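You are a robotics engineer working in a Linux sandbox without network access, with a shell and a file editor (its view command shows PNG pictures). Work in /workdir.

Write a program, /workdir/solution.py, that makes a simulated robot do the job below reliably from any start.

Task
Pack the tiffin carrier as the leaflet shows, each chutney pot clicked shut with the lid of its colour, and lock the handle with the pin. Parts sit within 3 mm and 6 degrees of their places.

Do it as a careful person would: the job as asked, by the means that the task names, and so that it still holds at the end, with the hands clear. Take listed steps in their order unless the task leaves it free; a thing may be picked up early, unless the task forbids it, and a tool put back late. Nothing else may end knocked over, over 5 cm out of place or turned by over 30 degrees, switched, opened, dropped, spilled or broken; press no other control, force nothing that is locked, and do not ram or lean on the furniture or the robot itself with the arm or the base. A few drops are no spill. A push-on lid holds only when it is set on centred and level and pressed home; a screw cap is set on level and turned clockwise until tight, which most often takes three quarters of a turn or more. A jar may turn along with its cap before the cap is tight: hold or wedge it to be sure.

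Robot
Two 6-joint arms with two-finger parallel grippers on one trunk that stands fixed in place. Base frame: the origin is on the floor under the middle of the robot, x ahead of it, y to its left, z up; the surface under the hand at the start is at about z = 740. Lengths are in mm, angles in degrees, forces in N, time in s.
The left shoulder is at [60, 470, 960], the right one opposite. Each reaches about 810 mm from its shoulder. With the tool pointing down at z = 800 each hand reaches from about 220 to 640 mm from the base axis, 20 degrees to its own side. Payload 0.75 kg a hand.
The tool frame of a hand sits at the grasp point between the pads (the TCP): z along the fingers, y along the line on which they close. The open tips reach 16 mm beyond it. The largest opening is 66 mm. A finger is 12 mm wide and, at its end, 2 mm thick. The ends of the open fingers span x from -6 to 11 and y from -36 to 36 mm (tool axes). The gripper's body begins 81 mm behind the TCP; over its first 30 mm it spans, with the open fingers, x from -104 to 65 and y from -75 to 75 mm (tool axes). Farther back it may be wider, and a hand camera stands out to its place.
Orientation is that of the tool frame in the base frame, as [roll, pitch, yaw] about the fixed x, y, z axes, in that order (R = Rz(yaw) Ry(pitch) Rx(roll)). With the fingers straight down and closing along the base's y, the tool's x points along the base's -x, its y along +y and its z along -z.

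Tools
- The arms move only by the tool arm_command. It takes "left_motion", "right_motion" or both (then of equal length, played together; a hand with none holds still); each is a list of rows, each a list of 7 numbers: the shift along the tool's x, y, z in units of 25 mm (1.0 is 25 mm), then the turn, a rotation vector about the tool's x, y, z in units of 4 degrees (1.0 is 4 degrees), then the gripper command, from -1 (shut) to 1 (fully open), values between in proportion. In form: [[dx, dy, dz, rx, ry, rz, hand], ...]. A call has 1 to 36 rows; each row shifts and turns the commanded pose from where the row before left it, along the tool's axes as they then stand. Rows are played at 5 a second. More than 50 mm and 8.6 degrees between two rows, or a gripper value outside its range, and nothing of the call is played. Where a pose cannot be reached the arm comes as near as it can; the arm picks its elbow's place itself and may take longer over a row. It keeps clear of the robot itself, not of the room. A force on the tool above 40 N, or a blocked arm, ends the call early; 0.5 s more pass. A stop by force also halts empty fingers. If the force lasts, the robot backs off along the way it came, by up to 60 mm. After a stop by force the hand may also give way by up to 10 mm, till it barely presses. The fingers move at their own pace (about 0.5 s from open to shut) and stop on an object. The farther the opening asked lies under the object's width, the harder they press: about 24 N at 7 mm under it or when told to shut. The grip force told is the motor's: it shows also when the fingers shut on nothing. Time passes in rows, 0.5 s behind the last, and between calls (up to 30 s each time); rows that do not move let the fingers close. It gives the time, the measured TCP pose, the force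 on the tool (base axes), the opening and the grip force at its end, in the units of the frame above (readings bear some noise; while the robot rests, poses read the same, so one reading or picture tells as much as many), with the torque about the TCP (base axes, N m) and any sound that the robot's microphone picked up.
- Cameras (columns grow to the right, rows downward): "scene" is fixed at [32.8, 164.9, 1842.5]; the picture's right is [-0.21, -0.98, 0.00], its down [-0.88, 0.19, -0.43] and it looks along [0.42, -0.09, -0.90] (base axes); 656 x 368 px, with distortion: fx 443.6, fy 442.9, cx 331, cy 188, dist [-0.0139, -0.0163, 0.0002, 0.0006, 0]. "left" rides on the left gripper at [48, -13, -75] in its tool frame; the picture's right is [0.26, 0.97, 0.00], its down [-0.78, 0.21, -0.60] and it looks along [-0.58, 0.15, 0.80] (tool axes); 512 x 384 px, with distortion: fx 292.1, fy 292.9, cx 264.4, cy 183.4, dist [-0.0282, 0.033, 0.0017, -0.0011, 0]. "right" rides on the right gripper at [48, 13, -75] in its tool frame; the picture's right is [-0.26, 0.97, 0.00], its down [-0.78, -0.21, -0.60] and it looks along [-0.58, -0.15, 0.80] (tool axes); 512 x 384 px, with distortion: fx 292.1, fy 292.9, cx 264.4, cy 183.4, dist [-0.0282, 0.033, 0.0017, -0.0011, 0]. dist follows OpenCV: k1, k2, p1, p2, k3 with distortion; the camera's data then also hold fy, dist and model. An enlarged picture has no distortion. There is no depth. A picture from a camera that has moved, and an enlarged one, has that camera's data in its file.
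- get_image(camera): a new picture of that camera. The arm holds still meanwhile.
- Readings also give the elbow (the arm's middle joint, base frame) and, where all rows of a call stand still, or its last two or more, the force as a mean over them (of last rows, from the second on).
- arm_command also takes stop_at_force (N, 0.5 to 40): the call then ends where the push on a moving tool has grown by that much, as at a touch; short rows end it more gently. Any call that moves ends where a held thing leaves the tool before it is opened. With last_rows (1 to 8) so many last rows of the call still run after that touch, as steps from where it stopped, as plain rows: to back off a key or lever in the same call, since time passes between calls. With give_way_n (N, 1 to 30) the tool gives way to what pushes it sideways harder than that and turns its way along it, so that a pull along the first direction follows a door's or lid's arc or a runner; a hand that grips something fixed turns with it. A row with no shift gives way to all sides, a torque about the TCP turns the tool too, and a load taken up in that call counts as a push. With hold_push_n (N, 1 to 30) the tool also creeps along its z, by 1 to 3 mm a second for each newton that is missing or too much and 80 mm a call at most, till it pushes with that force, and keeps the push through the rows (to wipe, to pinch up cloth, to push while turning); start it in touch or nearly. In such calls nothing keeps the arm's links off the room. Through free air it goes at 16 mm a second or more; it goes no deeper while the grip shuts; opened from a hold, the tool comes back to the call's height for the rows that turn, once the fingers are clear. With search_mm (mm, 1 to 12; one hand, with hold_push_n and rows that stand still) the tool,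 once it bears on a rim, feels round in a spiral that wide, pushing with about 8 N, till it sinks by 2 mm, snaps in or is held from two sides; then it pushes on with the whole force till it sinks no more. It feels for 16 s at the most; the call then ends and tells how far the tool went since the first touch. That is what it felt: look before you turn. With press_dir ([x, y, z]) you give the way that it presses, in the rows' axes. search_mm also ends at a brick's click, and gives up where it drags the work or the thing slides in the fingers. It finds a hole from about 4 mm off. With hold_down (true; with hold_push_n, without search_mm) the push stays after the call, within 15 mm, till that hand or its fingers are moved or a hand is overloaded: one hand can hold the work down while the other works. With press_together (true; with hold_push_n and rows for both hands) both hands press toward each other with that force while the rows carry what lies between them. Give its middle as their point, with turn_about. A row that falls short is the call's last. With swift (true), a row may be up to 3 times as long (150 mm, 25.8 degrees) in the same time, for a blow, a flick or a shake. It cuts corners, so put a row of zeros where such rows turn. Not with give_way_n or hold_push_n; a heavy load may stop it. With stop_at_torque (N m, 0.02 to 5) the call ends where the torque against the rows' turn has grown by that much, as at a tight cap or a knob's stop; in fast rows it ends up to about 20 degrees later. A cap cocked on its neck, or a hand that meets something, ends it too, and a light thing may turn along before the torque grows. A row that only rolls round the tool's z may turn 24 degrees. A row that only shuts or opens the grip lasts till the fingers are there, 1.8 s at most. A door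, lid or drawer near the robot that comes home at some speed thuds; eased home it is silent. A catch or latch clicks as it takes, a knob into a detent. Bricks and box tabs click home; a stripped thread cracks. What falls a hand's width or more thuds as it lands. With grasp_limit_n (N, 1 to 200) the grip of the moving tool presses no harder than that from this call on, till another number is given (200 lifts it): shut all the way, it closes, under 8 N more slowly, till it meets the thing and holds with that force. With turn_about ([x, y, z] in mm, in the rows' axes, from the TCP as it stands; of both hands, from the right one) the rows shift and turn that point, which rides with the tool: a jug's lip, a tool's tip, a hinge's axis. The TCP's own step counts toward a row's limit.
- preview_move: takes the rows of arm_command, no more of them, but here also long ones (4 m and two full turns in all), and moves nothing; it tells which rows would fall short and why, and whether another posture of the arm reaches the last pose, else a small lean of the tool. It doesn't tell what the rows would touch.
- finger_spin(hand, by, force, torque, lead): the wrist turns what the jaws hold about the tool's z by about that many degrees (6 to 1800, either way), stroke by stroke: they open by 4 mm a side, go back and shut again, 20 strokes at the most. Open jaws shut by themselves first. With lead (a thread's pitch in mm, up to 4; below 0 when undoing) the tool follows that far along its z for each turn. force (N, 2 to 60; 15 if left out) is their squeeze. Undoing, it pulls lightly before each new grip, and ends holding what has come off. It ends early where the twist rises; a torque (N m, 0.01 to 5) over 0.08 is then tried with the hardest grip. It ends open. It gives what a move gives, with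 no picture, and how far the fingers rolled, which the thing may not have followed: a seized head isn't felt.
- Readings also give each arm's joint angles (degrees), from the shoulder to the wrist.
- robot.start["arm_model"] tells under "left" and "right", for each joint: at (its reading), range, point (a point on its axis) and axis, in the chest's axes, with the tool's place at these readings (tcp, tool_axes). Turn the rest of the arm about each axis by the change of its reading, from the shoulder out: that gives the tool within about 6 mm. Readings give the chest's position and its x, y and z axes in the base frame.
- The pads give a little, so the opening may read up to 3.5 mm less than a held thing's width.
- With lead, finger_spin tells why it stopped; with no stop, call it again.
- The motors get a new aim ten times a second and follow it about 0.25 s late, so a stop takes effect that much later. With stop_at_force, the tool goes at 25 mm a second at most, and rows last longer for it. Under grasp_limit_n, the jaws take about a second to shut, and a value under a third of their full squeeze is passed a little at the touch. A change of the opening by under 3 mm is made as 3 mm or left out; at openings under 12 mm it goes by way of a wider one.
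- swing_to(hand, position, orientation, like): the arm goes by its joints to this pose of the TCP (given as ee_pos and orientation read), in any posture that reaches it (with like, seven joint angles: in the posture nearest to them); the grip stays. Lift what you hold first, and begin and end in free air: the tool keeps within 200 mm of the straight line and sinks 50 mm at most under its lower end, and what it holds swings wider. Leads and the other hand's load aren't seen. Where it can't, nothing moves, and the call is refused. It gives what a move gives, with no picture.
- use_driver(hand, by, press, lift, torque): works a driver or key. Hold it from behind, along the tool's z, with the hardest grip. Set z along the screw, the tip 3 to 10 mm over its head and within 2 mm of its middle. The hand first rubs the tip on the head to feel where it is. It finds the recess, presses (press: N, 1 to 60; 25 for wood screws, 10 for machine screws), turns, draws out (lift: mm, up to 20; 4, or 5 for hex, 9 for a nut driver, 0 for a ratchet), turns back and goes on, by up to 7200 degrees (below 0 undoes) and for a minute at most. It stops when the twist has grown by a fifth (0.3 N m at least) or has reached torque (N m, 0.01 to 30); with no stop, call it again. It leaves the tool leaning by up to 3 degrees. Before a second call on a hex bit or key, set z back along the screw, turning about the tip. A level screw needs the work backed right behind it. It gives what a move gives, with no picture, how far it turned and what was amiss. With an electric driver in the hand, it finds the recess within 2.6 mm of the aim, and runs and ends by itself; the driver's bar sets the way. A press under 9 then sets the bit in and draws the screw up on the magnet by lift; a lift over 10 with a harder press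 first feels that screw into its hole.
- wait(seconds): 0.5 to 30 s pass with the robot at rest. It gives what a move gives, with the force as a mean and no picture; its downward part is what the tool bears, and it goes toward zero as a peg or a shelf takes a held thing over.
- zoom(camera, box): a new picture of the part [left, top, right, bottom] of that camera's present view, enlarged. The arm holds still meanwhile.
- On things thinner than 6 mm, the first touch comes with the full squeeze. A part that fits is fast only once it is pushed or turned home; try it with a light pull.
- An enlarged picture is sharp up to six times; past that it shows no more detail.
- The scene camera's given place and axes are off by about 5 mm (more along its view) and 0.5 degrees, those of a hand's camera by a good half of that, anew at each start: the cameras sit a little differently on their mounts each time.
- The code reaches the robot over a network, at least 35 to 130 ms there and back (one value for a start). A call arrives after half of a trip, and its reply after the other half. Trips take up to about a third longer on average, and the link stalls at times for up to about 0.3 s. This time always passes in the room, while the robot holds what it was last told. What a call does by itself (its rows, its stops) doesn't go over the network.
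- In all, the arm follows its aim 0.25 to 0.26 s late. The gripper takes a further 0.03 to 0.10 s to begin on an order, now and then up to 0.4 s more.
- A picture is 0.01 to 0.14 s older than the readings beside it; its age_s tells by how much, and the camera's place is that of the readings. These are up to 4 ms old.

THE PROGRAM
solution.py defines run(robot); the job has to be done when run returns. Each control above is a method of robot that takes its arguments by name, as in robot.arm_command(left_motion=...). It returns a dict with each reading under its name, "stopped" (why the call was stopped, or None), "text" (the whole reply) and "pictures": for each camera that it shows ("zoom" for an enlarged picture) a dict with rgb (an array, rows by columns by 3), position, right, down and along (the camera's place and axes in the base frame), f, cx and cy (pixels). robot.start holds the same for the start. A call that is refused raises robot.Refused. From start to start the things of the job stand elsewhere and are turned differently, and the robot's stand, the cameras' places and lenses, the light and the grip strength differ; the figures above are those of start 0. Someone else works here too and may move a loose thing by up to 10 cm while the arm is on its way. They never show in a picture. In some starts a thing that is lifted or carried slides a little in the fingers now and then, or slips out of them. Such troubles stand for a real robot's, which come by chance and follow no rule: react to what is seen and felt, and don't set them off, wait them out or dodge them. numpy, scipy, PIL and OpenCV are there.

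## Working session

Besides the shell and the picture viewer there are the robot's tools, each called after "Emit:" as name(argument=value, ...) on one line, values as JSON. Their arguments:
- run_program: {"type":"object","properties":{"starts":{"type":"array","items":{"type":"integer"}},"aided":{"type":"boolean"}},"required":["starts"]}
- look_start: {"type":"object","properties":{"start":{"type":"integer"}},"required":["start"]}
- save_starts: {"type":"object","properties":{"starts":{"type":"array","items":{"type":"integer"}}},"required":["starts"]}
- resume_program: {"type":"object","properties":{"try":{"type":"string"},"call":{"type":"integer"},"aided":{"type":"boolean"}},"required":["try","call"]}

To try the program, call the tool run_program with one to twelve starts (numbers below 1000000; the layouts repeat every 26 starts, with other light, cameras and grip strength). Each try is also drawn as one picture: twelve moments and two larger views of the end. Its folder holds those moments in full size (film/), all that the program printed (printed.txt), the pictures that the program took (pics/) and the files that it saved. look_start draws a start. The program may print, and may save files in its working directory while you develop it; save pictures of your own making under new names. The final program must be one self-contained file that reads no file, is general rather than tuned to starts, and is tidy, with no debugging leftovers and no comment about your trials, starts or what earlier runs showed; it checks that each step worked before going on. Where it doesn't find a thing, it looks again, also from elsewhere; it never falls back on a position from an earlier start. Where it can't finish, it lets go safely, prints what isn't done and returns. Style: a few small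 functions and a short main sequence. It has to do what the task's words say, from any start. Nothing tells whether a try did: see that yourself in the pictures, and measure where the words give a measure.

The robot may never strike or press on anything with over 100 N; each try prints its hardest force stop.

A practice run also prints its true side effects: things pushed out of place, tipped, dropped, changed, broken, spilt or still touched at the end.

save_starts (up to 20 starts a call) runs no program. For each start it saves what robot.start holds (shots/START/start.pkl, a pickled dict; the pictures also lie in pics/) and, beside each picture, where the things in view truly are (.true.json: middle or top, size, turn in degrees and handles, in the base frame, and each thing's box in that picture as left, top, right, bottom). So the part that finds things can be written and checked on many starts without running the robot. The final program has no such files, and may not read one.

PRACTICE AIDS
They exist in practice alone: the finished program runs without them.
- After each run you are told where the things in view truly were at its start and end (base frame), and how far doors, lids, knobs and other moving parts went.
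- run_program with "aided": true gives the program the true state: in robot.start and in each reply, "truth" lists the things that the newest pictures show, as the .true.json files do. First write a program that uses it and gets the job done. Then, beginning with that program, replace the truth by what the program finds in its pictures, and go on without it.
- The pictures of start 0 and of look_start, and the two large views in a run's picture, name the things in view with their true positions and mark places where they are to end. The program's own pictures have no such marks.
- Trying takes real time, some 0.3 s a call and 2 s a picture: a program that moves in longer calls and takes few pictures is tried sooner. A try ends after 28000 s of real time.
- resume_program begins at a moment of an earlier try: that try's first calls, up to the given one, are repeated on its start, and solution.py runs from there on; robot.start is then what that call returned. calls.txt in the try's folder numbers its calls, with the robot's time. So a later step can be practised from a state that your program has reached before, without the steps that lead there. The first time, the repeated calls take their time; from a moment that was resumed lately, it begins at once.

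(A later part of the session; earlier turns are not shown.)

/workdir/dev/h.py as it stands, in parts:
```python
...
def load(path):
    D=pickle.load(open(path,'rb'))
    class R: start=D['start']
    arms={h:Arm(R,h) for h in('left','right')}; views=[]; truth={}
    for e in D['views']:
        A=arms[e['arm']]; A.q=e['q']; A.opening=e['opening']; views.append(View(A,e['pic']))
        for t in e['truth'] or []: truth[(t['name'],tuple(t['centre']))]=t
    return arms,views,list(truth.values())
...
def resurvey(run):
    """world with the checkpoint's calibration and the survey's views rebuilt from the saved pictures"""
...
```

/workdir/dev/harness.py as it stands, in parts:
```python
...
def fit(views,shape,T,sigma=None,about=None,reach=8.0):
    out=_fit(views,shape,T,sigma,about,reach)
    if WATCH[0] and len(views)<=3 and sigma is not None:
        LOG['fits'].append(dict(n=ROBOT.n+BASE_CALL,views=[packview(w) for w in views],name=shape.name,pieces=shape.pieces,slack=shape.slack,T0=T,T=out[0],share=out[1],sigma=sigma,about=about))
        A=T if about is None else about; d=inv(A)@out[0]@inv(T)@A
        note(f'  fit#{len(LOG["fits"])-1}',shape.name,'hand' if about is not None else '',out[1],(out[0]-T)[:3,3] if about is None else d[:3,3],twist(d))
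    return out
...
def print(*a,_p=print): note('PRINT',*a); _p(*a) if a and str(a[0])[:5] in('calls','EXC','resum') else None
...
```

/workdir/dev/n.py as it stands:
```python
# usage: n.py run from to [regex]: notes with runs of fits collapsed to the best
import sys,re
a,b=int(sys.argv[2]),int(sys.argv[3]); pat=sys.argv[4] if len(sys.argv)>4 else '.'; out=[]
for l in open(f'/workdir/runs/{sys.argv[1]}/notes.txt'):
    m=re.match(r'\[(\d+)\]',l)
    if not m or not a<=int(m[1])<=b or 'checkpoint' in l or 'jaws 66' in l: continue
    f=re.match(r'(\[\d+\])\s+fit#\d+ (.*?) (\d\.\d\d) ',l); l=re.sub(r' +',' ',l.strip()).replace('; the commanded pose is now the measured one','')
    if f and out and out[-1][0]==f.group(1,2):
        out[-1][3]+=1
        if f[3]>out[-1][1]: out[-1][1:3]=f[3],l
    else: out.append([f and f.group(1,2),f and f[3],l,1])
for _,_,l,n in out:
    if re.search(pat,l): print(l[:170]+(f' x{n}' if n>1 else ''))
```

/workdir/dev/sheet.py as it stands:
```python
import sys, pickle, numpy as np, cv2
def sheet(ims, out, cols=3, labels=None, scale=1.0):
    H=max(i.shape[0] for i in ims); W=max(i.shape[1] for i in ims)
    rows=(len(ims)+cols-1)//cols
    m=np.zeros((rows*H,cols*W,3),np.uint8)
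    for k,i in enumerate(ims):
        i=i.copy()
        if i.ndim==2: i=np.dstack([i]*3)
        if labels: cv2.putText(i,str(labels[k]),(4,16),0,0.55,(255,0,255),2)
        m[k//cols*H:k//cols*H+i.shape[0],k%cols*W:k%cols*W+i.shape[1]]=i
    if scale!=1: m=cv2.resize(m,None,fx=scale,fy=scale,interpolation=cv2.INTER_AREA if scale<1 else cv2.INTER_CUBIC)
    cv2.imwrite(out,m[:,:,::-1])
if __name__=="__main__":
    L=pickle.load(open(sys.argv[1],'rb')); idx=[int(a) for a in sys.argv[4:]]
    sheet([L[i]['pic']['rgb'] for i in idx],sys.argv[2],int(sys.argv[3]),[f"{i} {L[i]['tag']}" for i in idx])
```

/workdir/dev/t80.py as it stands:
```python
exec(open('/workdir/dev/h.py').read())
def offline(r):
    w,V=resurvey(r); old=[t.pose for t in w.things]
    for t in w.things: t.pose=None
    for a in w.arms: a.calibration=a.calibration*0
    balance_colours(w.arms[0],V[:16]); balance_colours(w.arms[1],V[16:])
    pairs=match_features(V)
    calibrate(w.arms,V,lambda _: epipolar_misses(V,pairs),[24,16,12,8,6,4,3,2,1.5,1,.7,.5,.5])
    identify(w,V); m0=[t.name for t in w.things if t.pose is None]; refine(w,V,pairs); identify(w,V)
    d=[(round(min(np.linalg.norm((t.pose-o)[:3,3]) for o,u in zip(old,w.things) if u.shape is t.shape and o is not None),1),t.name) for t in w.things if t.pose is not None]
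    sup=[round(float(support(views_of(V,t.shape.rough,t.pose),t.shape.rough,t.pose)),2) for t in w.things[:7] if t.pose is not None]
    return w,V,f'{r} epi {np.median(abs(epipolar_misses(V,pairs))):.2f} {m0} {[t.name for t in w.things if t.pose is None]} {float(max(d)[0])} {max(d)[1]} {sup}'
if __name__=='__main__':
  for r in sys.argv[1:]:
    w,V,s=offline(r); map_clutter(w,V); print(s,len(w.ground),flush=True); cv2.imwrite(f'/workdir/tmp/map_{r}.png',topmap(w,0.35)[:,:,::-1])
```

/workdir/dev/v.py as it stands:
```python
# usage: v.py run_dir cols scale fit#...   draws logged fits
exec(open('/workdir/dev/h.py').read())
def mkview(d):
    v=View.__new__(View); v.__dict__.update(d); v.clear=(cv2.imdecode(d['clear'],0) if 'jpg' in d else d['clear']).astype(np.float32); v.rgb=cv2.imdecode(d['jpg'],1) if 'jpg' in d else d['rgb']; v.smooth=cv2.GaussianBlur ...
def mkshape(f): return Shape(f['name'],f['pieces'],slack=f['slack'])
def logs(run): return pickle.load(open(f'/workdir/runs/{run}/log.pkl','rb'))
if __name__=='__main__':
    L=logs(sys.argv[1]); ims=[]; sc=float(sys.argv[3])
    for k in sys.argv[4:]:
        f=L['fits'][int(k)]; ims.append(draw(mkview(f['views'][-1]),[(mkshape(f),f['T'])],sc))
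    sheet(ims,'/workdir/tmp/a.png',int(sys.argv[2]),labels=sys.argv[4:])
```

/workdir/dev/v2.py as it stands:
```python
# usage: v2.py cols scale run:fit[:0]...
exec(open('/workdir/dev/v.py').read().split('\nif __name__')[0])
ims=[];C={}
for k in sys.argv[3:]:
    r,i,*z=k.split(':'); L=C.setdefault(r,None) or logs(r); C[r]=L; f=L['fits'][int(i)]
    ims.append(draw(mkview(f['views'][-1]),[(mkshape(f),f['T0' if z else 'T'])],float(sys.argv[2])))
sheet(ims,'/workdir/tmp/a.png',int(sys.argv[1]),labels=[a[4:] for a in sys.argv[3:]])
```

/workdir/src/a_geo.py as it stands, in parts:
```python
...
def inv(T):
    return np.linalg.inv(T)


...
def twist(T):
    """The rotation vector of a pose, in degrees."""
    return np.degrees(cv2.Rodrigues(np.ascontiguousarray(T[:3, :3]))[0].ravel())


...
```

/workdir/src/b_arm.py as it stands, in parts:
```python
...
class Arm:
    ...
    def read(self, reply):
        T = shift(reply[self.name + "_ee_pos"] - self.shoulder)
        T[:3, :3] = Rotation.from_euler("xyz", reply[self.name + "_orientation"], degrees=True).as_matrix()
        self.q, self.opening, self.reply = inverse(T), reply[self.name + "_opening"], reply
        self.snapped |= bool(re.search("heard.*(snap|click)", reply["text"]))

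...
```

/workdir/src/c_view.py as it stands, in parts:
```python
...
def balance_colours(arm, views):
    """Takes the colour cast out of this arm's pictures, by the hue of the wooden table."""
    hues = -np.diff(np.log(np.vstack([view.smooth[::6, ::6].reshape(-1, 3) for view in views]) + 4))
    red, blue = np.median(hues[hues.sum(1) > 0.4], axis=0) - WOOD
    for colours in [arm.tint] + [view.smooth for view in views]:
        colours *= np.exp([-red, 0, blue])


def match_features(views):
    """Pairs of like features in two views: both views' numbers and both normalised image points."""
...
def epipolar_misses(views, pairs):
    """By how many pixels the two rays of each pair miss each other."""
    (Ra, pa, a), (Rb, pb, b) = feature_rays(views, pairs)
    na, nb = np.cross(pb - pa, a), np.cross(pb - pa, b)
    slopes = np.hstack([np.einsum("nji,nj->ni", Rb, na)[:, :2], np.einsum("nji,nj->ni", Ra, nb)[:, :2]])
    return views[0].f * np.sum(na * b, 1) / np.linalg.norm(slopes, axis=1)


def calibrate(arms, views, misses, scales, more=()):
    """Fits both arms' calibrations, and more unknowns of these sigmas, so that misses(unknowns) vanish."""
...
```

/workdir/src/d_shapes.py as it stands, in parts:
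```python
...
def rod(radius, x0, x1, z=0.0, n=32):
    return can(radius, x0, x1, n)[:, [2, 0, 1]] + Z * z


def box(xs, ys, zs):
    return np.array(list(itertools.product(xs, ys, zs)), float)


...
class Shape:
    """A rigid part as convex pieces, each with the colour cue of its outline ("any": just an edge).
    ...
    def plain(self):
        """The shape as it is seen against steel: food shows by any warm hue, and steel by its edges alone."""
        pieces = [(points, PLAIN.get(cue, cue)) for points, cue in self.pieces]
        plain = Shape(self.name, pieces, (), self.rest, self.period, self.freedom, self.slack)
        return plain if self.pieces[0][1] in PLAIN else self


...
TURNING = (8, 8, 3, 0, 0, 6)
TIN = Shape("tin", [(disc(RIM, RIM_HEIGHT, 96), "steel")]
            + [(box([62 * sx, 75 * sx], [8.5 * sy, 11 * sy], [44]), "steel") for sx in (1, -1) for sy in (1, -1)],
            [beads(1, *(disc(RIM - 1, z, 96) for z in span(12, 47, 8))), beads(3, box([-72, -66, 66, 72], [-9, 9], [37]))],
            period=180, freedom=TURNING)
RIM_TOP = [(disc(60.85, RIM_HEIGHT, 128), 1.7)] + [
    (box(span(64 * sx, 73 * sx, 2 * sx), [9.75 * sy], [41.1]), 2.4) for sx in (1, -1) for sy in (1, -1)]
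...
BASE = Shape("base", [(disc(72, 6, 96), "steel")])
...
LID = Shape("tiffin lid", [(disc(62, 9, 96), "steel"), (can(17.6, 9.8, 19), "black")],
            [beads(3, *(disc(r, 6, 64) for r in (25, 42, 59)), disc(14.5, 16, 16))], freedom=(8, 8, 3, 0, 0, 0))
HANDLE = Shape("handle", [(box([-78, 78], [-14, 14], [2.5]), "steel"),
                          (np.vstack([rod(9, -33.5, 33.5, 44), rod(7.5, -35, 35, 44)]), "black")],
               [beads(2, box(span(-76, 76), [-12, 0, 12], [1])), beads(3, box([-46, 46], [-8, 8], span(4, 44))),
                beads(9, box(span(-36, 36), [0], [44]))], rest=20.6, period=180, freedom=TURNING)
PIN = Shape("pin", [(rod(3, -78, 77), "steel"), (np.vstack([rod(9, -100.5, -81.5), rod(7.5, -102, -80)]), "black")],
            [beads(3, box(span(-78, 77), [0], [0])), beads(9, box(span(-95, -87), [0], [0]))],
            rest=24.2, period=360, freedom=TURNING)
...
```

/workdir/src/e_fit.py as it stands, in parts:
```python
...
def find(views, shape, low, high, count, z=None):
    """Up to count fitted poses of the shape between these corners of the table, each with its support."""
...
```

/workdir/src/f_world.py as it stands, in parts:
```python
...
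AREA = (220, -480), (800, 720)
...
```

View /workdir/tmp/a.png

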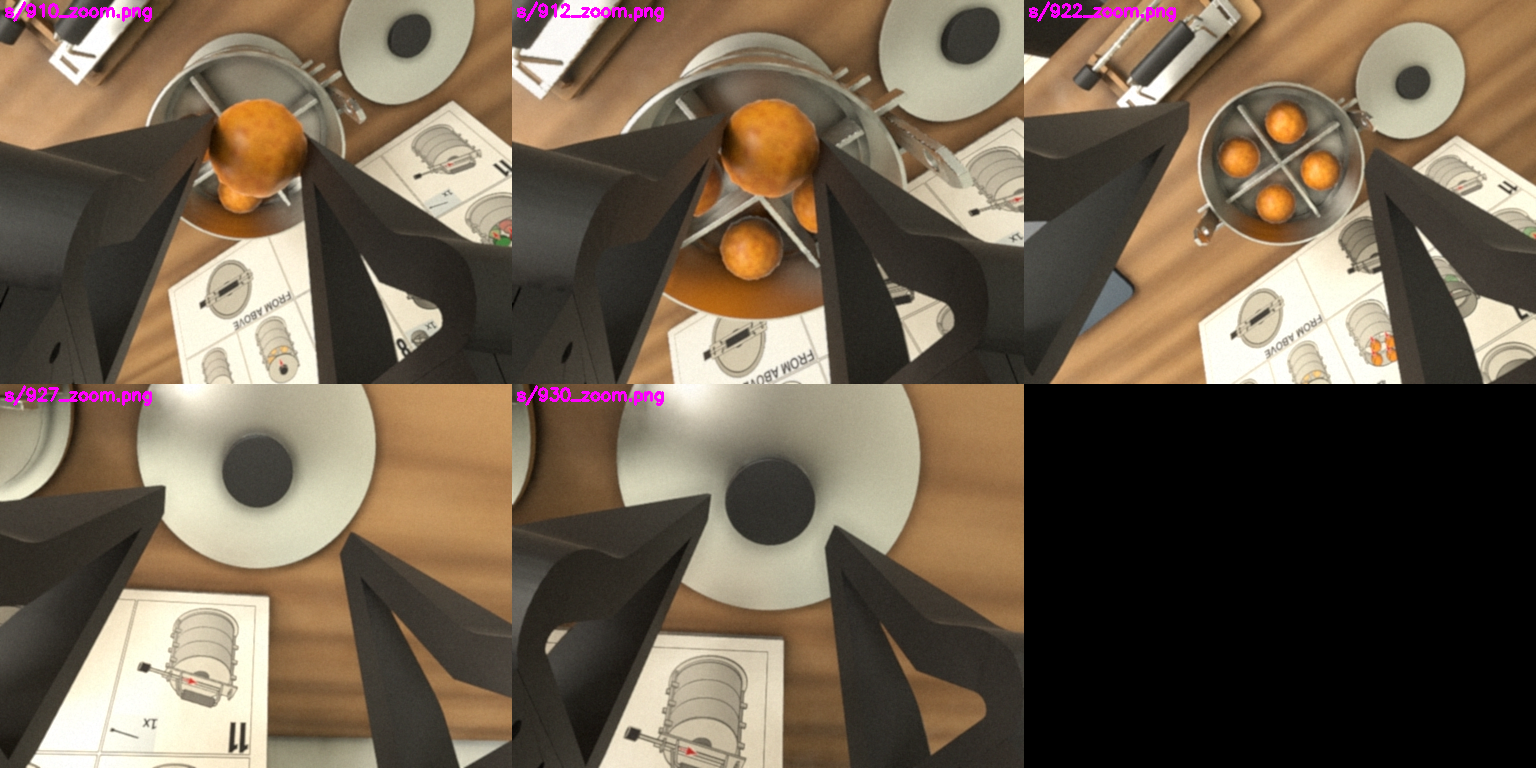

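```bash
cd /workdir; cat > dev/t81.py <<'E'
exec(open('/workdir/dev/t80.py').read().split('\nif __name__')[0])
TOP=Shape('tin',RIM_TOP,period=180,freedom=TURNING,rough=TIN)
for r in sys.argv[1:]:
    w,V=resurvey(r)
    for a in w.arms: a.calibration=a.calibration*0
    balance_colours(w.arms[0],V[:16]); balance_colours(w.arms[1],V[16:])
    pairs=match_features(V)
    calibrate(w.arms,V,lambda _: epipolar_misses(V,pairs),[24,16,12,8,6,4,3,2,1.5,1,.7,.5,.5])
    print(r)
    for sh in (TIN,TOP,BASE,LID,HANDLE,PIN): print('  ',sh.name,[round(float(s),2) for T,s in find(V,sh,*AREA,10 if sh.name=='tin' else 6)][:6 if sh.name=='tin' else 3],end='')
    print(flush=True)
E
export OMP_NUM_THREADS=1 OPENBLAS_NUM_THREADS=1; (python3 dev/t81.py 029_start84 029_start88 029_start86 > tmp/o1.txt 2>&1 &) ; python3 dev/t81.py 028_start63 028_start38 029_start80; sleep 8; cat tmp/o1.txt
python3 - <<'E'
import sys,cv2,glob; sys.path.insert(0,'/workdir/dev')
from sheet import sheet
fs=sorted(glob.glob('/workdir/runs/029_start86/pics/*_zoom.png'),key=lambda f:int(f.split('/')[-1].split('_')[0]))
zs=[int(l.split()[0]) for l in open('/workdir/runs/029_start86/calls.txt') if 'zoom' in l]; print(len(fs),len(zs))
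k=[i for i,z in enumerate(zs) if 911<=z<=928]
sheet([cv2.imread(fs[i])[:,:,::-1] for i in k[:6]],'/workdir/tmp/a.png',3,[zs[i] for i in k])
E
```

```text
028_start63
   tin [0.61, 0.59, 0.58, 0.15, 0.13, 0.11]   tin [0.85, 0.81, 0.74, 0.2, 0.16, 0.11]   base [0.9, 0.24, 0.22]   tiffin lid [0.99, 0.2, 0.13]   handle [0.81, 0.3, 0.29]   pin [0.74, 0.45, 0.45]
028_start38
   tin [0.64, 0.63, 0.58, 0.16, 0.14, 0.12]   tin [0.8, 0.76, 0.73, 0.21, 0.14, 0.11]   base [0.93, 0.26, 0.25]   tiffin lid [0.95, 0.17, 0.15]   handle [0.73, 0.35, 0.31]   pin [0.72, 0.44, 0.44]
029_start80
   tin [0.65, 0.59, 0.57, 0.31, 0.12, 0.11]   tin [0.74, 0.72, 0.65, 0.14, 0.12, 0.1]   base [0.94, 0.23, 0.23]   tiffin lid [0.98, 0.19, 0.17]   handle [0.79, 0.34, 0.31]   pin [0.71, 0.38, 0.38]
029_start84
   tin [0.6, 0.59, 0.46, 0.19, 0.17, 0.14]   tin [0.79, 0.71, 0.69, 0.2, 0.19, 0.18]   base [0.96, 0.28, 0.26]   tiffin lid [0.98, 0.2, 0.18]   handle [0.77, 0.33, 0.3]   pin [0.71, 0.57, 0.36]
029_start88
   tin [0.66, 0.56, 0.42, 0.16, 0.15, 0.09]   tin [0.76, 0.66, 0.53, 0.18, 0.15, 0.07]   base [0.95, 0.27, 0.2]   tiffin lid [0.95, 0.14, 0.14]   handle [0.73, 0.35, 0.31]   pin [0.78, 0.38, 0.34]
029_start86
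   tin [0.59, 0.55, 0.51, 0.17, 0.14, 0.13]   tin [0.81, 0.72, 0.68, 0.2, 0.16, 0.07]   base [0.94, 0.3, 0.2]   tiffin lid [0.96, 0.13, 0.12]   handle [0.79, 0.34, 0.33]   pin [0.8, 0.62, 0.46]
426 426
```

View /workdir/tmp/a.png

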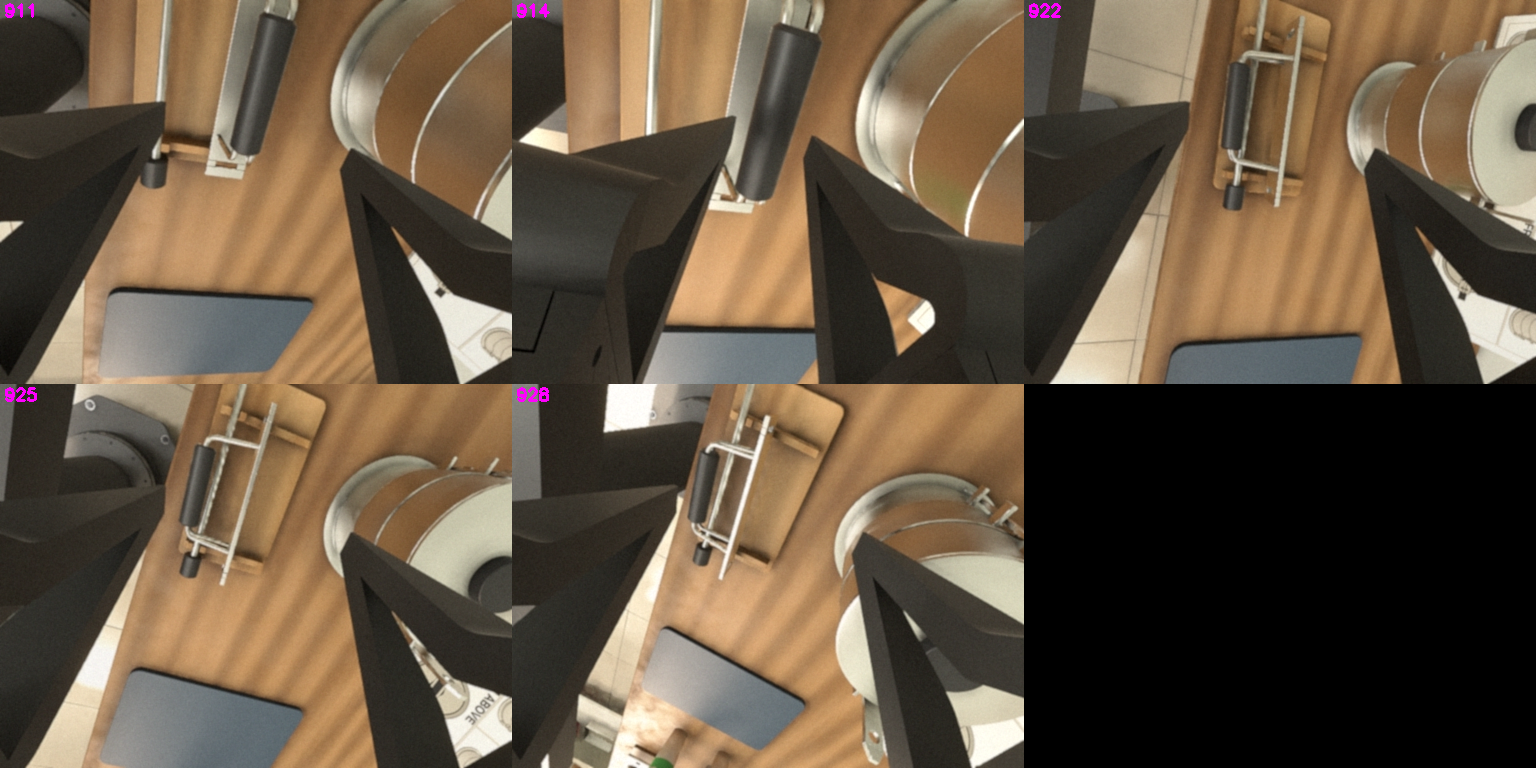

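```bash
cd /workdir; python3 - <<'E'
import glob,re
for d in sorted(glob.glob('runs/02[5-9]_*')):
    try: L=open(d+'/notes.txt').read().split('\n')
    except: continue
    T={int(l.split()[0]):float(l.split()[1]) for l in open(d+'/calls.txt') if l[0].isdigit()}
    name=None;g=0;npick=0;out=[]
    for l in L:
        m=re.match(r'\[(\d+)\] (.*)',l)
        if not m: continue
        n,s=int(m[1]),m[2]
        if s.startswith('PLAN'): name=' '.join(s.split()[1:3])
        if 'jaws 0.00' in s: g=n; npick+=1
        if 'left the tool' in s or 'not in the hand' in s or 'sits badly' in s: out.append(f"{name}#{npick} +{n-g}c {T.get(n,0)-T.get(g,0):.0f}s {'L' if 'left the tool' in s else 'N' if 'not in' in s else 'B'}")
    print(d[5:],npick,out)
E
```

```text
025_start1 31 []
025_start10 30 []
025_start11 34 ['green pot#9 +3c 4s L']
025_start12 35 []
025_start3 36 ['ribbed tin#1 +10c 21s L', 'three-well tin#11 +3c 4s B', 'three-well tin#11 +7c 13s B', 'three-well tin#11 +12c 26s L']
025_start4 41 ['laddoo left#28 +7c 21s L', 'laddoo left#29 +7c 21s L', 'laddoo left#30 +5c 14s L']
025_start5 33 []
025_start6 9 []
026_start11 6 ['cheela roll#2 +3c 4s B', 'cheela roll#2 +8c 18s B']
026_start5 20 []
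027_start31 16 []
027_start37 14 []
028_start26 8 []
028_start28 6 []
028_start30 7 []
028_start33 19 ['tiffin lid#6 +3c 4s L']
028_start35 6 []
028_start38 13 []
028_start57 7 []
028_start63 12 []
029_start78 37 ['laddoo right#32 +3c 5s L']
029_start79 31 []
029_start80 38 ['green pot#11 +3c 4s L', 'laddoo right#27 +3c 4s L']
029_start81 29 []
029_start82 40 []
029_start84 2 ['ribbed tin#1 +3c 4s B', 'ribbed tin#1 +7c 10s L']
029_start86 30 ['laddoo left#26 +3c 4s L', 'handle left#30 +3c 4s L']
029_start87 35 ['cheela roll#6 +6c 8s L']
029_start88 3 []
029_start90 43 ['ribbed tin#1 +6c 7s L']
```

```bash
cd /workdir; grep -H -E "SEEN pin" runs/029*/notes.txt | sed 's/runs.029_start//; s/.notes.txt//; s/  */ /g' | cut -c1-170 | awk -F: '{c[$1]++; if (c[$1]<=3) print}'; for r in 81 82; do python3 dev/n.py 029_start$r 0 5000 | grep -n -A9 "thread_pin 2" | head -12 | cut -c1-150; done
```

```text
78:[1154] SEEN pin [-1.7 0. -0.6] [0. 0. 0.1] 0.91 misfit 0.92 in carrier [-1.7 0. ] []
79:[1029] SEEN pin [-3.5 -0.5 -0.5] [ 0. 0. -0.3] 0.89 misfit 1.89 in carrier [-3.5 -0.5] []
79:[1087] SEEN pin [-2.6 -0.2 -0.6] [ 0. 0. -0.2] 0.81 misfit 1.39 in carrier [-2.6 -0.2] []
79:[1110] SEEN pin [-2.8 -0.2 -0.9] [ 0. 0. -0.3] 0.78 misfit 1.50 in carrier [-2.8 -0.2] []
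80:[1376] SEEN pin [-0.8 0.6 0.2] [ 0. 0. -0.1] 0.78 misfit 0.53 in carrier [-0.8 0.6] []
81:[939] SEEN pin [ 2.6 -1.4 -2. ] [ 0. 0. -0.] 0.68 misfit 1.56 in carrier [ 2.6 -1.4] []
81:[960] SEEN pin [-12.7 8.8 -0.3] [0. 0. 7.] 0.43 misfit 8.12 in carrier [-12.7 8.8] []
82:[1272] SEEN pin [-2.1 2.7 -2.2] [0. 0. 0.] 0.90 misfit 1.80 in carrier [-2.1 2.7] []
87:[1347] SEEN pin [-0.9 -0.1 -0.2] [ 0. 0. -0.7] 0.95 misfit 0.47 in carrier [-0.9 -0.2] []
90:[1433] SEEN pin [-1.7 1.4 -2.3] [ 0. 0. -0.4] 0.77 misfit 1.16 in carrier [-1.7 1.4] []
90:[1496] SEEN pin [-1. 2.4 1.4] [0. 0. 0.] 0.90 misfit 1.39 in carrier [-1. 2.4] []
90:[1541] SEEN pin [-1.3 2.2 0.5] [0. 0. 0.3] 0.84 misfit 1.32 in carrier [-1.3 2.2] []
353:[933] thread_pin 2 yaw 92.89 [[0.3, 0.6, 0.1], [-0.4, -0.4, 1.9], [-0.5, 0.8, 0.1], [-1.3, 0.4, 0.6], [0.3, 0.3, -2.3], [-1.1, -0.9, -1.1], [-0.3,
354-[934] jaws 22.00 -> 21.40 F 0.10 miss [ 0.1 -1.6 -0.6] [ 0.1 -1.6 -0.5]
355-[939] fit#437 tiffin lid 0.50 [ 0.5 -0.1 -0. ] [0. 0. 0.]
356-[939] fit#438 pin 0.68 [ 1. 2.7 -1.2] [ 0. -1. 0.4] x2
357-[939] SEEN pin [ 2.6 -1.4 -2. ] [ 0. 0. -0.] 0.68 misfit 1.56 in carrier [ 2.6 -1.4] []
358-[942] fit#440 tiffin lid 0.66 [0. 0.6 0.1] [0. 0. 0.]
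359-[942] fit#441 handle 0.68 [ 0.3 0.4 -1.6] [ 0. 0. 11.5] x9
360-[942] SLIDE pin [ 2.6 -1.4 0. ]
361-[947] fit#450 tiffin lid 0.16 [-0.1 -0.2 -0.3] [0. 0. 0.]
362-[947] PRINT the carrier is not where it was
449:[1266] thread_pin 2 yaw 92.45 [[-0.1, -0.3, -0.3], [1.2, -0.1, -0.2], [0.9, 0.6, -1.9], [0.7, 0.3, -2.6], [0.1, -0.2, -1.9], [0.4, -0.6, -0.7], [-
450-[1267] jaws 22.00 -> 21.40 F 0.10 miss [-0.6 0.5 -1.7] [-0.6 0.3 -1.7]
451-[1272] fit#1649 tiffin lid 0.43 [ 3.9 0.7 -0.2] [0. 0. 0.]
452-[1272] fit#1650 pin 0.90 [-2.6 -2.1 -1.7] [ 0. -0.3 -0.1] x2
453-[1272] SEEN pin [-2.1 2.7 -2.2] [0. 0. 0.] 0.90 misfit 1.80 in carrier [-2.1 2.7] []
454-[1275] fit#1652 tiffin lid 0.36 [ 0. -0.2 -0.3] [0. 0. 0.]
455-[1275] fit#1660 handle 0.81 [-0.3 -0.7 -1. ] [ 0. 0. -8.3] x9
456-[1275] SLIDE pin [-2.1 2.7 0. ]
457-[1279] fit#1662 tiffin lid 0.17 [0.1 0.1 0.2] [0. 0. 0.]
458-[1279] PRINT the carrier is not where it was
```

```bash
cd /workdir; python3 dev/v2.py 3 1 029_start81:438 029_start81:440 029_start81:441 029_start82:1649 029_start82:1650 029_start82:1652; python3 dev/n.py 029_start81 880 935 | cut -c1-150 | grep -v "hand " | head -30
```

```text
[882] fit#411 tiffin lid 0.93 [-0. 0.1 -0.5] [0. 0. 0.]
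[884] fit#413 tiffin lid 0.92 [-0.2 -0. -0.2] [0. 0. 0.]
[887] lower calls 3 [-0.4 -1. -1.7]
[888] jaws 22.00 -> 21.80 F 0.00 miss [-0.4 1.3 -2.1] [ 0.1 0.9 -2. ]
[893] fit#414 tiffin lid 0.76 [-0.1 -0. -0.1] [0. 0. 0.]
[893] fit#415 handle 0.89 [-0.8 0.9 -2. ] [-0.2 -1.7 -0. ] x2
[893] SEEN handle [-0.5 0.8 -1.9] [ 0. 0. -0.] 0.89 misfit 0.37 in carrier [-0.5 0.8] [([0.0, 1.0, 177.0], 0.0, 0)]
[894] PLAN pin right 0.19 l15 t0 d0 [289.8 172.7 764. ] -> [481.1 181.1 898.7]
[898] fit#417 tiffin lid 0.53 [-0.1 1. -0.1] [0. 0. 0.]
[898] fit#418 handle 0.78 [ 0.6 0.9 -2. ] [ 0. 0. 12.] x9
[902] fit#427 pin 0.88 [-0.6 -0.9 -0.8] [ 0. -0. -0.1]
[905] fit#428 pin 0.83 [-0.2 -0.1 -0.1] [-0. -0. -0.1]
[907] jaws 0.00 -> 16.80 F 33.00 miss [ 0.4 -0.7 1. ] [0.2 0.6 0.9]
[918] fit#434 holes 0.71 [-0.3 -0. 0.4] [0. 0. 0.4] x5
[933] thread_pin 2 yaw 92.89 [[0.3, 0.6, 0.1], [-0.4, -0.4, 1.9], [-0.5, 0.8, 0.1], [-1.3, 0.4, 0.6], [0.3, 0.3, -2.3], [-1.1, -0.9, -1.1], [-0.3, 1.0
[934] jaws 22.00 -> 21.40 F 0.10 miss [ 0.1 -1.6 -0.6] [ 0.1 -1.6 -0.5]
```

View /workdir/tmp/a.png

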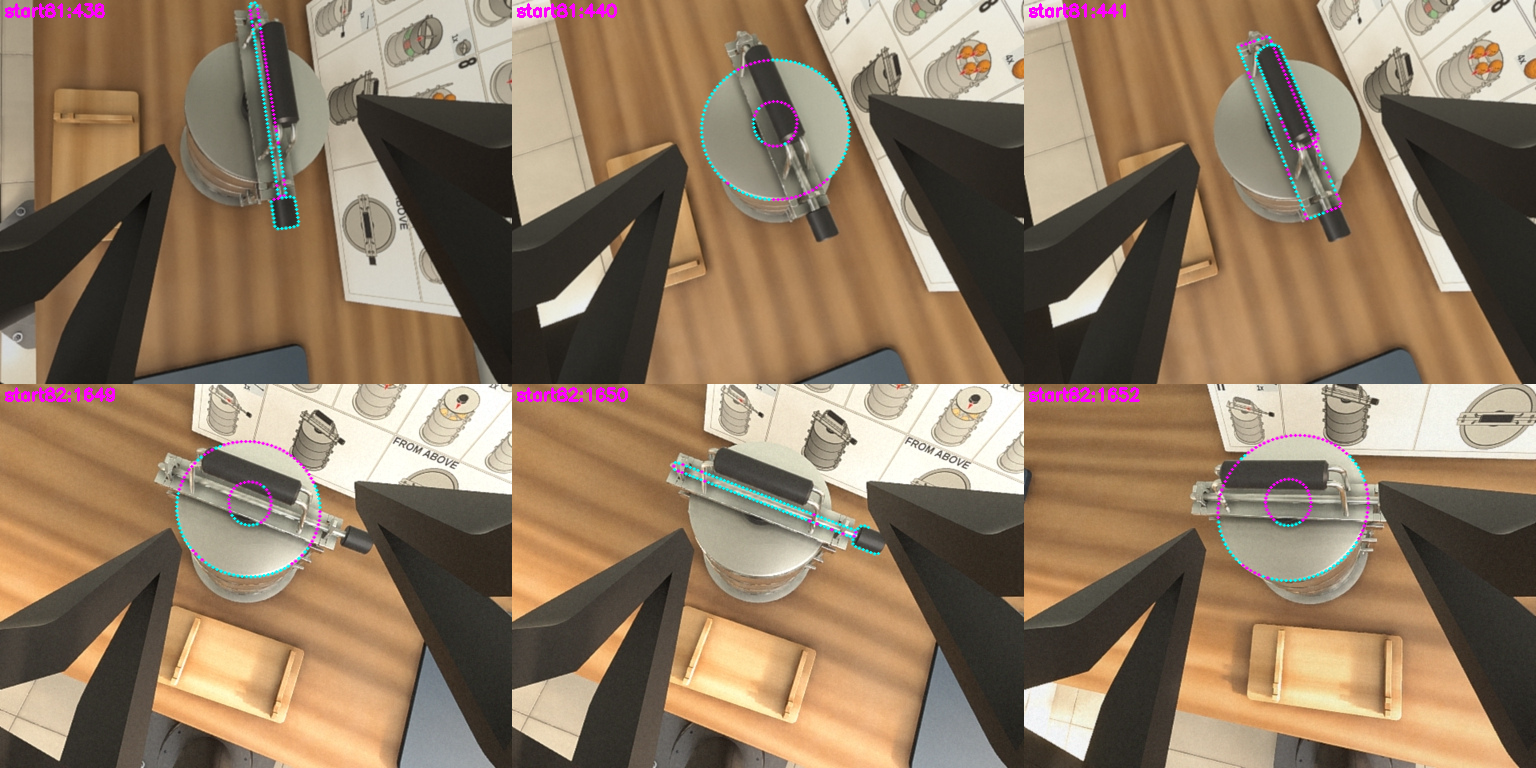

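```bash
cd /workdir; python3 dev/n.py 029_start79 1020 1135 | cut -c1-150 | grep -v "hand " | head -44; cat > dev/t82.py <<'E'
exec(open('/workdir/dev/v.py').read().split('\nif __name__')[0])
H=HANDLE.plain()
for r in ['029_start79','029_start80','029_start81','029_start82','029_start87','029_start90']:
    F=logs(r)['fits']; by={}
    for f in F:
        if f['name']=='handle' and list(f['sigma'])==[1.5,1.5,2,0,0,3]: by.setdefault(f['n'],[]).append(f)
    out=[]
    for n,fs in list(by.items())[:7]:
        b=max(fs,key=lambda f:f['share']); v=mkview(b['views'][0]); T0=fs[4]['T0']
        T,s=fit([v],H,T0,[5,5,1,0,0,4],reach=9.0)
        d=inv(b['T'])@T; d0=inv(T0)@b['T']
        out.append(f"{b['share']:.2f}/{s:.2f} y0 {twist(d0)[2]:.1f} d {d[0,3]:.1f} {d[1,3]:.1f} {twist(d)[2]:.1f}")
    print(r[-2:],' | '.join(out))
E
python3 dev/t82.py
```

```text
[1023] thread_pin 2 yaw 91.56 [[0.1, 0.1, 0.0], [-0.0, 0.3, -0.9], [0.3, 0.2, 0.2], [0.4, 0.7, -1.7], [0.4, 0.7, -0.9], [0.6, 0.9, -0.5], [0.6, 0.7, 0
[1024] jaws 22.00 -> 21.60 F 0.00 miss [-0.7 1.6 -0.2] [-0.6 1.4 -0.8]
[1029] fit#575 tiffin lid 0.38 [ 0.1 -1.1 -0. ] [0. 0. 0.]
[1029] fit#576 pin 0.89 [ 0.6 -3.4 -0.4] [ 0.3 -0.6 -0. ] x2
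[1029] SEEN pin [-3.5 -0.5 -0.5] [ 0. 0. -0.3] 0.89 misfit 1.89 in carrier [-3.5 -0.5] []
[1032] fit#578 tiffin lid 0.32 [-0. -1.3 -0. ] [0. 0. 0.]
[1032] fit#585 handle 0.72 [ 0.2 -0.5 -1.8] [ 0. 0. -5.6] x9
[1032] SLIDE pin [-3.5 -0.5 0. ]
[1036] fit#588 tiffin lid 0.09 [ 0.5 -0.3 -0.5] [0. 0. 0.]
[1036] PRINT the carrier is not where it was
[1046] fit#589 pin 0.57 [-0.4 -0.1 0.8] [ 1. -0.8 -1.7]
[1046] FOUND pin [513.8 181.6 900.9] []
[1050] fit#590 tiffin lid 0.39 [ 0.3 -1.2 0.2] [0. 0. 0.]
[1050] fit#593 handle 0.73 [ 0.7 -0.5 -1.9] [0. 0. 6.1] x9
[1050] SLIDE pin [-3.7 -0.1 0. ]
[1055] fit#600 tiffin lid 0.05 [ 0.7 -0.3 -0.3] [0. 0. 0.]
[1055] PRINT the carrier is not where it was
[1065] fit#601 pin 0.57 [-0.1 0.2 0.5] [ 1.4 -0.3 -1.2]
[1065] FOUND pin [513.6 181.8 900.7] []
[1069] fit#602 tiffin lid 0.41 [ 0.1 -1.6 0.1] [0. 0. 0.]
[1069] fit#606 handle 0.71 [ 0.1 0.2 -1.4] [0. 0. 3.2] x9
[1069] SLIDE pin [-3.4 -0. 0. ]
[1074] fit#612 tiffin lid 0.07 [ 0.3 -0.2 -0.3] [0. 0. 0.]
[1074] PRINT the carrier is not where it was
[1084] fit#613 pin 0.58 [-0.4 -0.3 0.9] [ 0.8 -0.7 -1.4]
[1084] FOUND pin [513.2 181.5 901.1] []
[1087] fit#614 tiffin lid 0.65 [ 0.4 1.3 -0.7] [0. 0. 0.]
[1087] fit#615 pin 0.81 [ 0.2 -2.5 -0.3] [-0. -0.1 -0.2] x2
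[1087] SEEN pin [-2.6 -0.2 -0.6] [ 0. 0. -0.2] 0.81 misfit 1.39 in carrier [-2.6 -0.2] []
[1092] fit#617 tiffin lid 0.43 [-0.4 -1. 0.5] [0. 0. 0.]
[1092] fit#621 handle 0.72 [ 0.4 0.5 -1.5] [0. 0. 3.3] x9
[1092] SLIDE pin [-2.6 -0.2 0. ]
[1097] fit#627 tiffin lid 0.07 [ 0.1 -0.1 -0.2] [0. 0. 0.]
[1097] PRINT the carrier is not where it was
[1107] fit#628 pin 0.59 [-0.8 -0.2 0.8] [ 1.1 -0.3 -0.7]
[1107] FOUND pin [513.5 182.1 900.4] []
[1110] fit#629 tiffin lid 0.63 [ 0.4 0.9 -0.4] [0. 0. 0.]
[1110] fit#631 pin 0.79 [ 0. -0.2 -0.4] [ 0. 0. -0.] x2
[1110] SEEN pin [-2.8 -0.2 -0.9] [ 0. 0. -0.3] 0.78 misfit 1.50 in carrier [-2.8 -0.2] []
[1115] fit#632 tiffin lid 0.42 [-0. -0.6 0.1] [0. 0. 0.]
[1115] fit#635 handle 0.72 [ 0.2 0.1 -1.5] [0. 0. 6.2] x9
[1115] SLIDE pin [-2.8 -0.2 0. ]
[1120] fit#642 tiffin lid 0.07 [-0.3 0.1 0.1] [0. 0. 0.]
[1120] PRINT the carrier is not where it was
79 0.76/0.71 y0 -0.2 d 0.9 0.6 0.0 | 0.81/0.79 y0 -0.2 d -0.8 0.4 -0.1 | 0.76/0.76 y0 -0.6 d -0.4 0.1 0.3 | 0.75/0.72 y0 2.0 d -1.4 0.7 -0.3 | 0.75/0.72 y0 0.5 d -1.1 0.6 -0.3 | 0.72/0.72 y0 0.4 d 2.6 0.3 -0.3 | 0.73/0.75 y0 0.1 d 2.1 0.5 -0.1
80 0.88/0.85 y0 -0.0 d -0.3 -0.0 0.1 | 0.77/0.76 y0 1.2 d -0.2 0.5 -0.8 | 0.77/0.77 y0 -0.8 d -0.1 0.2 -0.2 | 0.77/0.73 y0 0.4 d -0.1 0.1 -0.0 | 0.74/0.72 y0 0.0 d -0.1 -0.1 0.2 | 0.87/0.84 y0 0.5 d 0.3 0.0 0.0
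81 0.78/0.77 y0 -0.0 d 0.5 0.6 0.2 | 0.68/0.69 y0 -0.4 d -0.2 0.1 0.2 | 0.80/0.75 y0 0.2 d 0.7 0.4 0.1 | 0.74/0.74 y0 -0.1 d -0.0 0.0 0.1 | 0.84/0.83 y0 0.1 d 0.1 0.1 0.0
82 0.83/0.80 y0 -0.1 d 0.4 -0.0 -0.2 | 0.81/0.79 y0 0.7 d 2.3 0.1 -0.3 | 0.82/0.79 y0 0.2 d -0.7 0.3 0.0 | 0.81/0.79 y0 0.9 d 1.3 0.6 -0.1 | 0.83/0.78 y0 0.4 d -1.1 0.5 0.0 | 0.81/0.84 y0 0.5 d 1.0 0.4 0.1 | 0.81/0.79 y0 0.6 d -1.1 0.4 0.0
87 0.74/0.72 y0 -0.2 d 1.0 0.1 0.1 | 0.77/0.74 y0 0.1 d 1.7 0.3 0.2 | 0.80/0.79 y0 0.0 d -0.4 0.5 -0.2 | 0.75/0.74 y0 0.2 d -0.6 0.1 0.4
90 0.83/0.75 y0 -0.3 d -1.3 0.5 -0.1 | 0.72/0.71 y0 -1.3 d -0.2 0.0 0.1 | 0.80/0.79 y0 -1.5 d 0.8 0.4 0.1 | 0.81/0.78 y0 -0.9 d -1.0 0.3 0.1 | 0.83/0.78 y0 -1.1 d -0.5 0.2 0.0 | 0.80/0.74 y0 -1.1 d -0.9 0.3 0.1
```

```bash
cd /workdir; python3 - <<'E'
import json,glob
for t in json.load(open(glob.glob('shots/0/pics/*scene.true.json')[0])) if isinstance(json.load(open(glob.glob('shots/0/pics/*scene.true.json')[0])),list) else json.load(open(glob.glob('shots/0/pics/*scene.true.json')[0]))['things']:
    if any(k in t['name'] for k in ('handle','pin','rest','carrier','tiffin lid')): print({k:v for k,v in t.items() if k!='box'})
E
cat > dev/t83.py <<'E'
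exec(open('/workdir/dev/v.py').read().split('\nif __name__')[0])
# geometry of the handle: joint fit over many logged single views with the handle on the carrier or on its rest
S=[]
for r in ['029_start78','029_start79','029_start80','029_start81','029_start82','029_start87','029_start90']:
    F=logs(r)['fits']; by={}
    for f in F:
        if f['name']=='handle' and f['about'] is None and len(f['views'])==1: by.setdefault(f['n'],[]).append(f)
    for n,fs in list(by.items())[:6]:
        b=max(fs,key=lambda f:f['share'])
        if b['share']>0.6: S.append((mkview(b['views'][0]),b['T'],b['pieces'][0][1]))
print(len(S))
def mk(p,cue): return Shape('h',[(box([-78-p[0],78+p[0]],[-14-p[1],14+p[1]],[2.5+p[2],2.5]),cue),(np.vstack([rod(9+p[3],-33.5-p[4],33.5+p[4],44+p[5]),rod(7.5+p[3],-35-p[4],35+p[4],44+p[5])]),'black')])
def score(p): return np.mean([fit([v],mk(p,c),T,[2,2,2,0,0,1],reach=2.5)[1] for v,T,c in S[::2]])
p=np.array([0,0,-0.01,0,0,0.]); best=score(p); print(best)
for it in range(2):
  for k,st in enumerate([1,.5,-1.2,.4,1,1.2]):
    for sg in (1,-1):
        while True:
            q=p.copy(); q[k]+=sg*st/(1+it); s=score(q)
            if s>best+0.001: p,best=q,s
            else: break
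  print(p,best,flush=True)
print([round(float((fit([v],mk(p,c),T,[2,2,2,0,0,1],reach=2.5)[0])[2,3]),1) for v,T,c in S])
E
timeout 550 python3 dev/t83.py
```

```text
{'name': 'tiffin carrier', 'centre': [545.0, 80.0, 827.0], 'size': [144.0, 144.0, 174.0], 'yaw': -90.0, 'tilt': 0, 'foot_top_z': [740.0, 914.0]}
{'name': 'tiffin lid', 'centre': [562.0, 246.0, 749.0], 'size': [124.0, 124.0, 19.0], 'yaw': -87.0, 'tilt': 0, 'foot_top_z': [740.0, 759.0]}
{'name': 'carrying handle', 'centre': [410.0, 59.0, 786.0], 'size': [156.0, 28.0, 53.0], 'yaw': -90.0, 'tilt': 0, 'foot_top_z': [760.0, 813.0]}
40
0.7990618122760976
[ 2.    0.5  -2.41  0.   -1.   -1.2 ] 0.8332937530859356
[ 1.5   0.   -2.41 -0.2  -1.   -1.2 ] 0.8515415501209989
[758.3, 759.2, 890.8, 888.9, 759.9, 760.7, 890.5, 889.1, 890.4, 891.3, 758.6, 759.6, 889.5, 888.7, 891.2, 891.7, 758.9, 760.1, 889.2, 888.5, 889.4, 889.0, 758.5, 759.6, 890.5, 890.4, 889.3, 890.3, 758.7, 760.4, 891.4, 889.3, 889.7, 889.9, 758.7, 759.7, 887.8, 888.7, 890.4, 889.1]
```

```bash
cd /workdir; python3 - <<'E'
exec(open('/workdir/dev/v.py').read().split('\nif __name__')[0])
L=logs('029_start88')
for m in L['moves']:
    if 112<=m['n']<=124 or 186<=m['n']<=196: print(m['n'],m['rows'],m['miss'].round(1),(m['wish']-m['q']).round(1),m['q'].round(0),np.round(m['force']))
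import glob
fs=sorted(glob.glob('/workdir/runs/029_start88/pics/*_zoom.png'),key=lambda f:int(f.split('/')[-1].split('_')[0]))
zs=[int(l.split()[0]) for l in open('/workdir/runs/029_start88/calls.txt') if 'zoom' in l]
k=[i for i,z in enumerate(zs) if 112<=z<=126]
sheet([cv2.imread(fs[i])[:,:,::-1] for i in k[:3]],'/workdir/tmp/a.png',3,[zs[i] for i in k])
E
```

```text
113 42 [-0.4  0.8 -3.1] [ 0.1  0.3 -0.  -0.2  0.1  0.1] [-34.  54.  53. -13.  46. -92.] [-3.  3.  1.]
115 20 [-0.   2.6 -3.4] [ 0.2  0.1  0.4 -0.1 -0.2  0.3] [-34.  54.  53. -14.  46. -92.] [-2.  3. -2.]
116 20 [ 0.2  1.2 -1.7] [ 0.1  0.1  0.2 -0.  -0.1  0.2] [-34.  54.  53. -14.  46. -92.] [-0. -0. -1.]
118 24 [-0.4 -0.  -0.6] [-0.  -0.2  0.5 -0.1 -0.4  0.2] [-34.  63.  43. -14.  47. -93.] [ 8. -6. -1.]
119 20 [0.5 0.3 1.5] [ 0.1  0.1 -0.5  0.   0.6  0.1] [-34.  62.  44. -14.  46. -93.] [ 4. -4. -2.]
121 24 [-0.8  0.7 -3.6] [ 0.   0.2  0.3 -0.1 -0.2  0.1] [-34.  67.  37. -14.  49. -93.] [-10.   7.   2.]
122 20 [-0.7  3.5 -8.9] [ 0.2  0.5  0.4  0.1 -0.3  0.2] [-34.  67.  36. -14.  49. -93.] [-12.  10.   2.]
123 5 [2.3 1.7 4.9] [ 0.2 -0.4 -0.2  0.   0.4  0. ] [-34.  63.  44. -14.  46. -92.] [12. -8. -3.]
124 6 [0.2 0.8 5.2] [ 0.1 -0.7  0.4 -0.1  0.   0.3] [-33.  55.  53. -15.  46. -91.] [ 2. -2. -2.]
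186 20 [-0.2 -2.3  4.1] [-0.1 -0.4  0.1 -0.2 -0.3  0. ] [-33.  54.  53. -12.  46.  87.] [-3.  2. -2.]
187 20 [-0.6  2.7 -3. ] [ 0.1  0.1  0.3  0.3  0.2 -0.4] [-34.  54.  53. -12.  46.  88.] [ 7. -6. -0.]
189 24 [0.7 1.6 2.7] [ 0.1 -0.4  0.3  0.2  0.1 -0.1] [-35.  63.  42. -10.  48.  85.] [ 4. -3. -2.]
190 20 [-1.5  2.4 -3.5] [ 0.1 -0.3  1.2  0.  -0.6  0.2] [-35.  63.  41. -10.  48.  85.] [-4.  2. -1.]
191 20 [0.7 0.7 1.6] [ 0.1  0.1 -0.5 -0.1  0.6 -0.1] [-35.  63.  43. -10.  47.  85.] [ 9. -6. -2.]
193 23 [-2.   0.1 -5.4] [-0.1  0.6 -0.4 -0.   0.4 -0.3] [-35.  68.  35. -10.  50.  85.] [-3.  1.  0.]
194 20 [ 0.2  1.  -2.1] [ 0.   0.6 -1.   0.3  0.9 -0.3] [-35.  68.  36. -10.  49.  85.] [ 3. -2. -2.]
196 3 [0.  0.2 2. ] [ 0.  -0.2 -0.  -0.   0.3 -0.3] [-35.  67.  35. -10.  51.  85.] [-4.  2. -2.]
```

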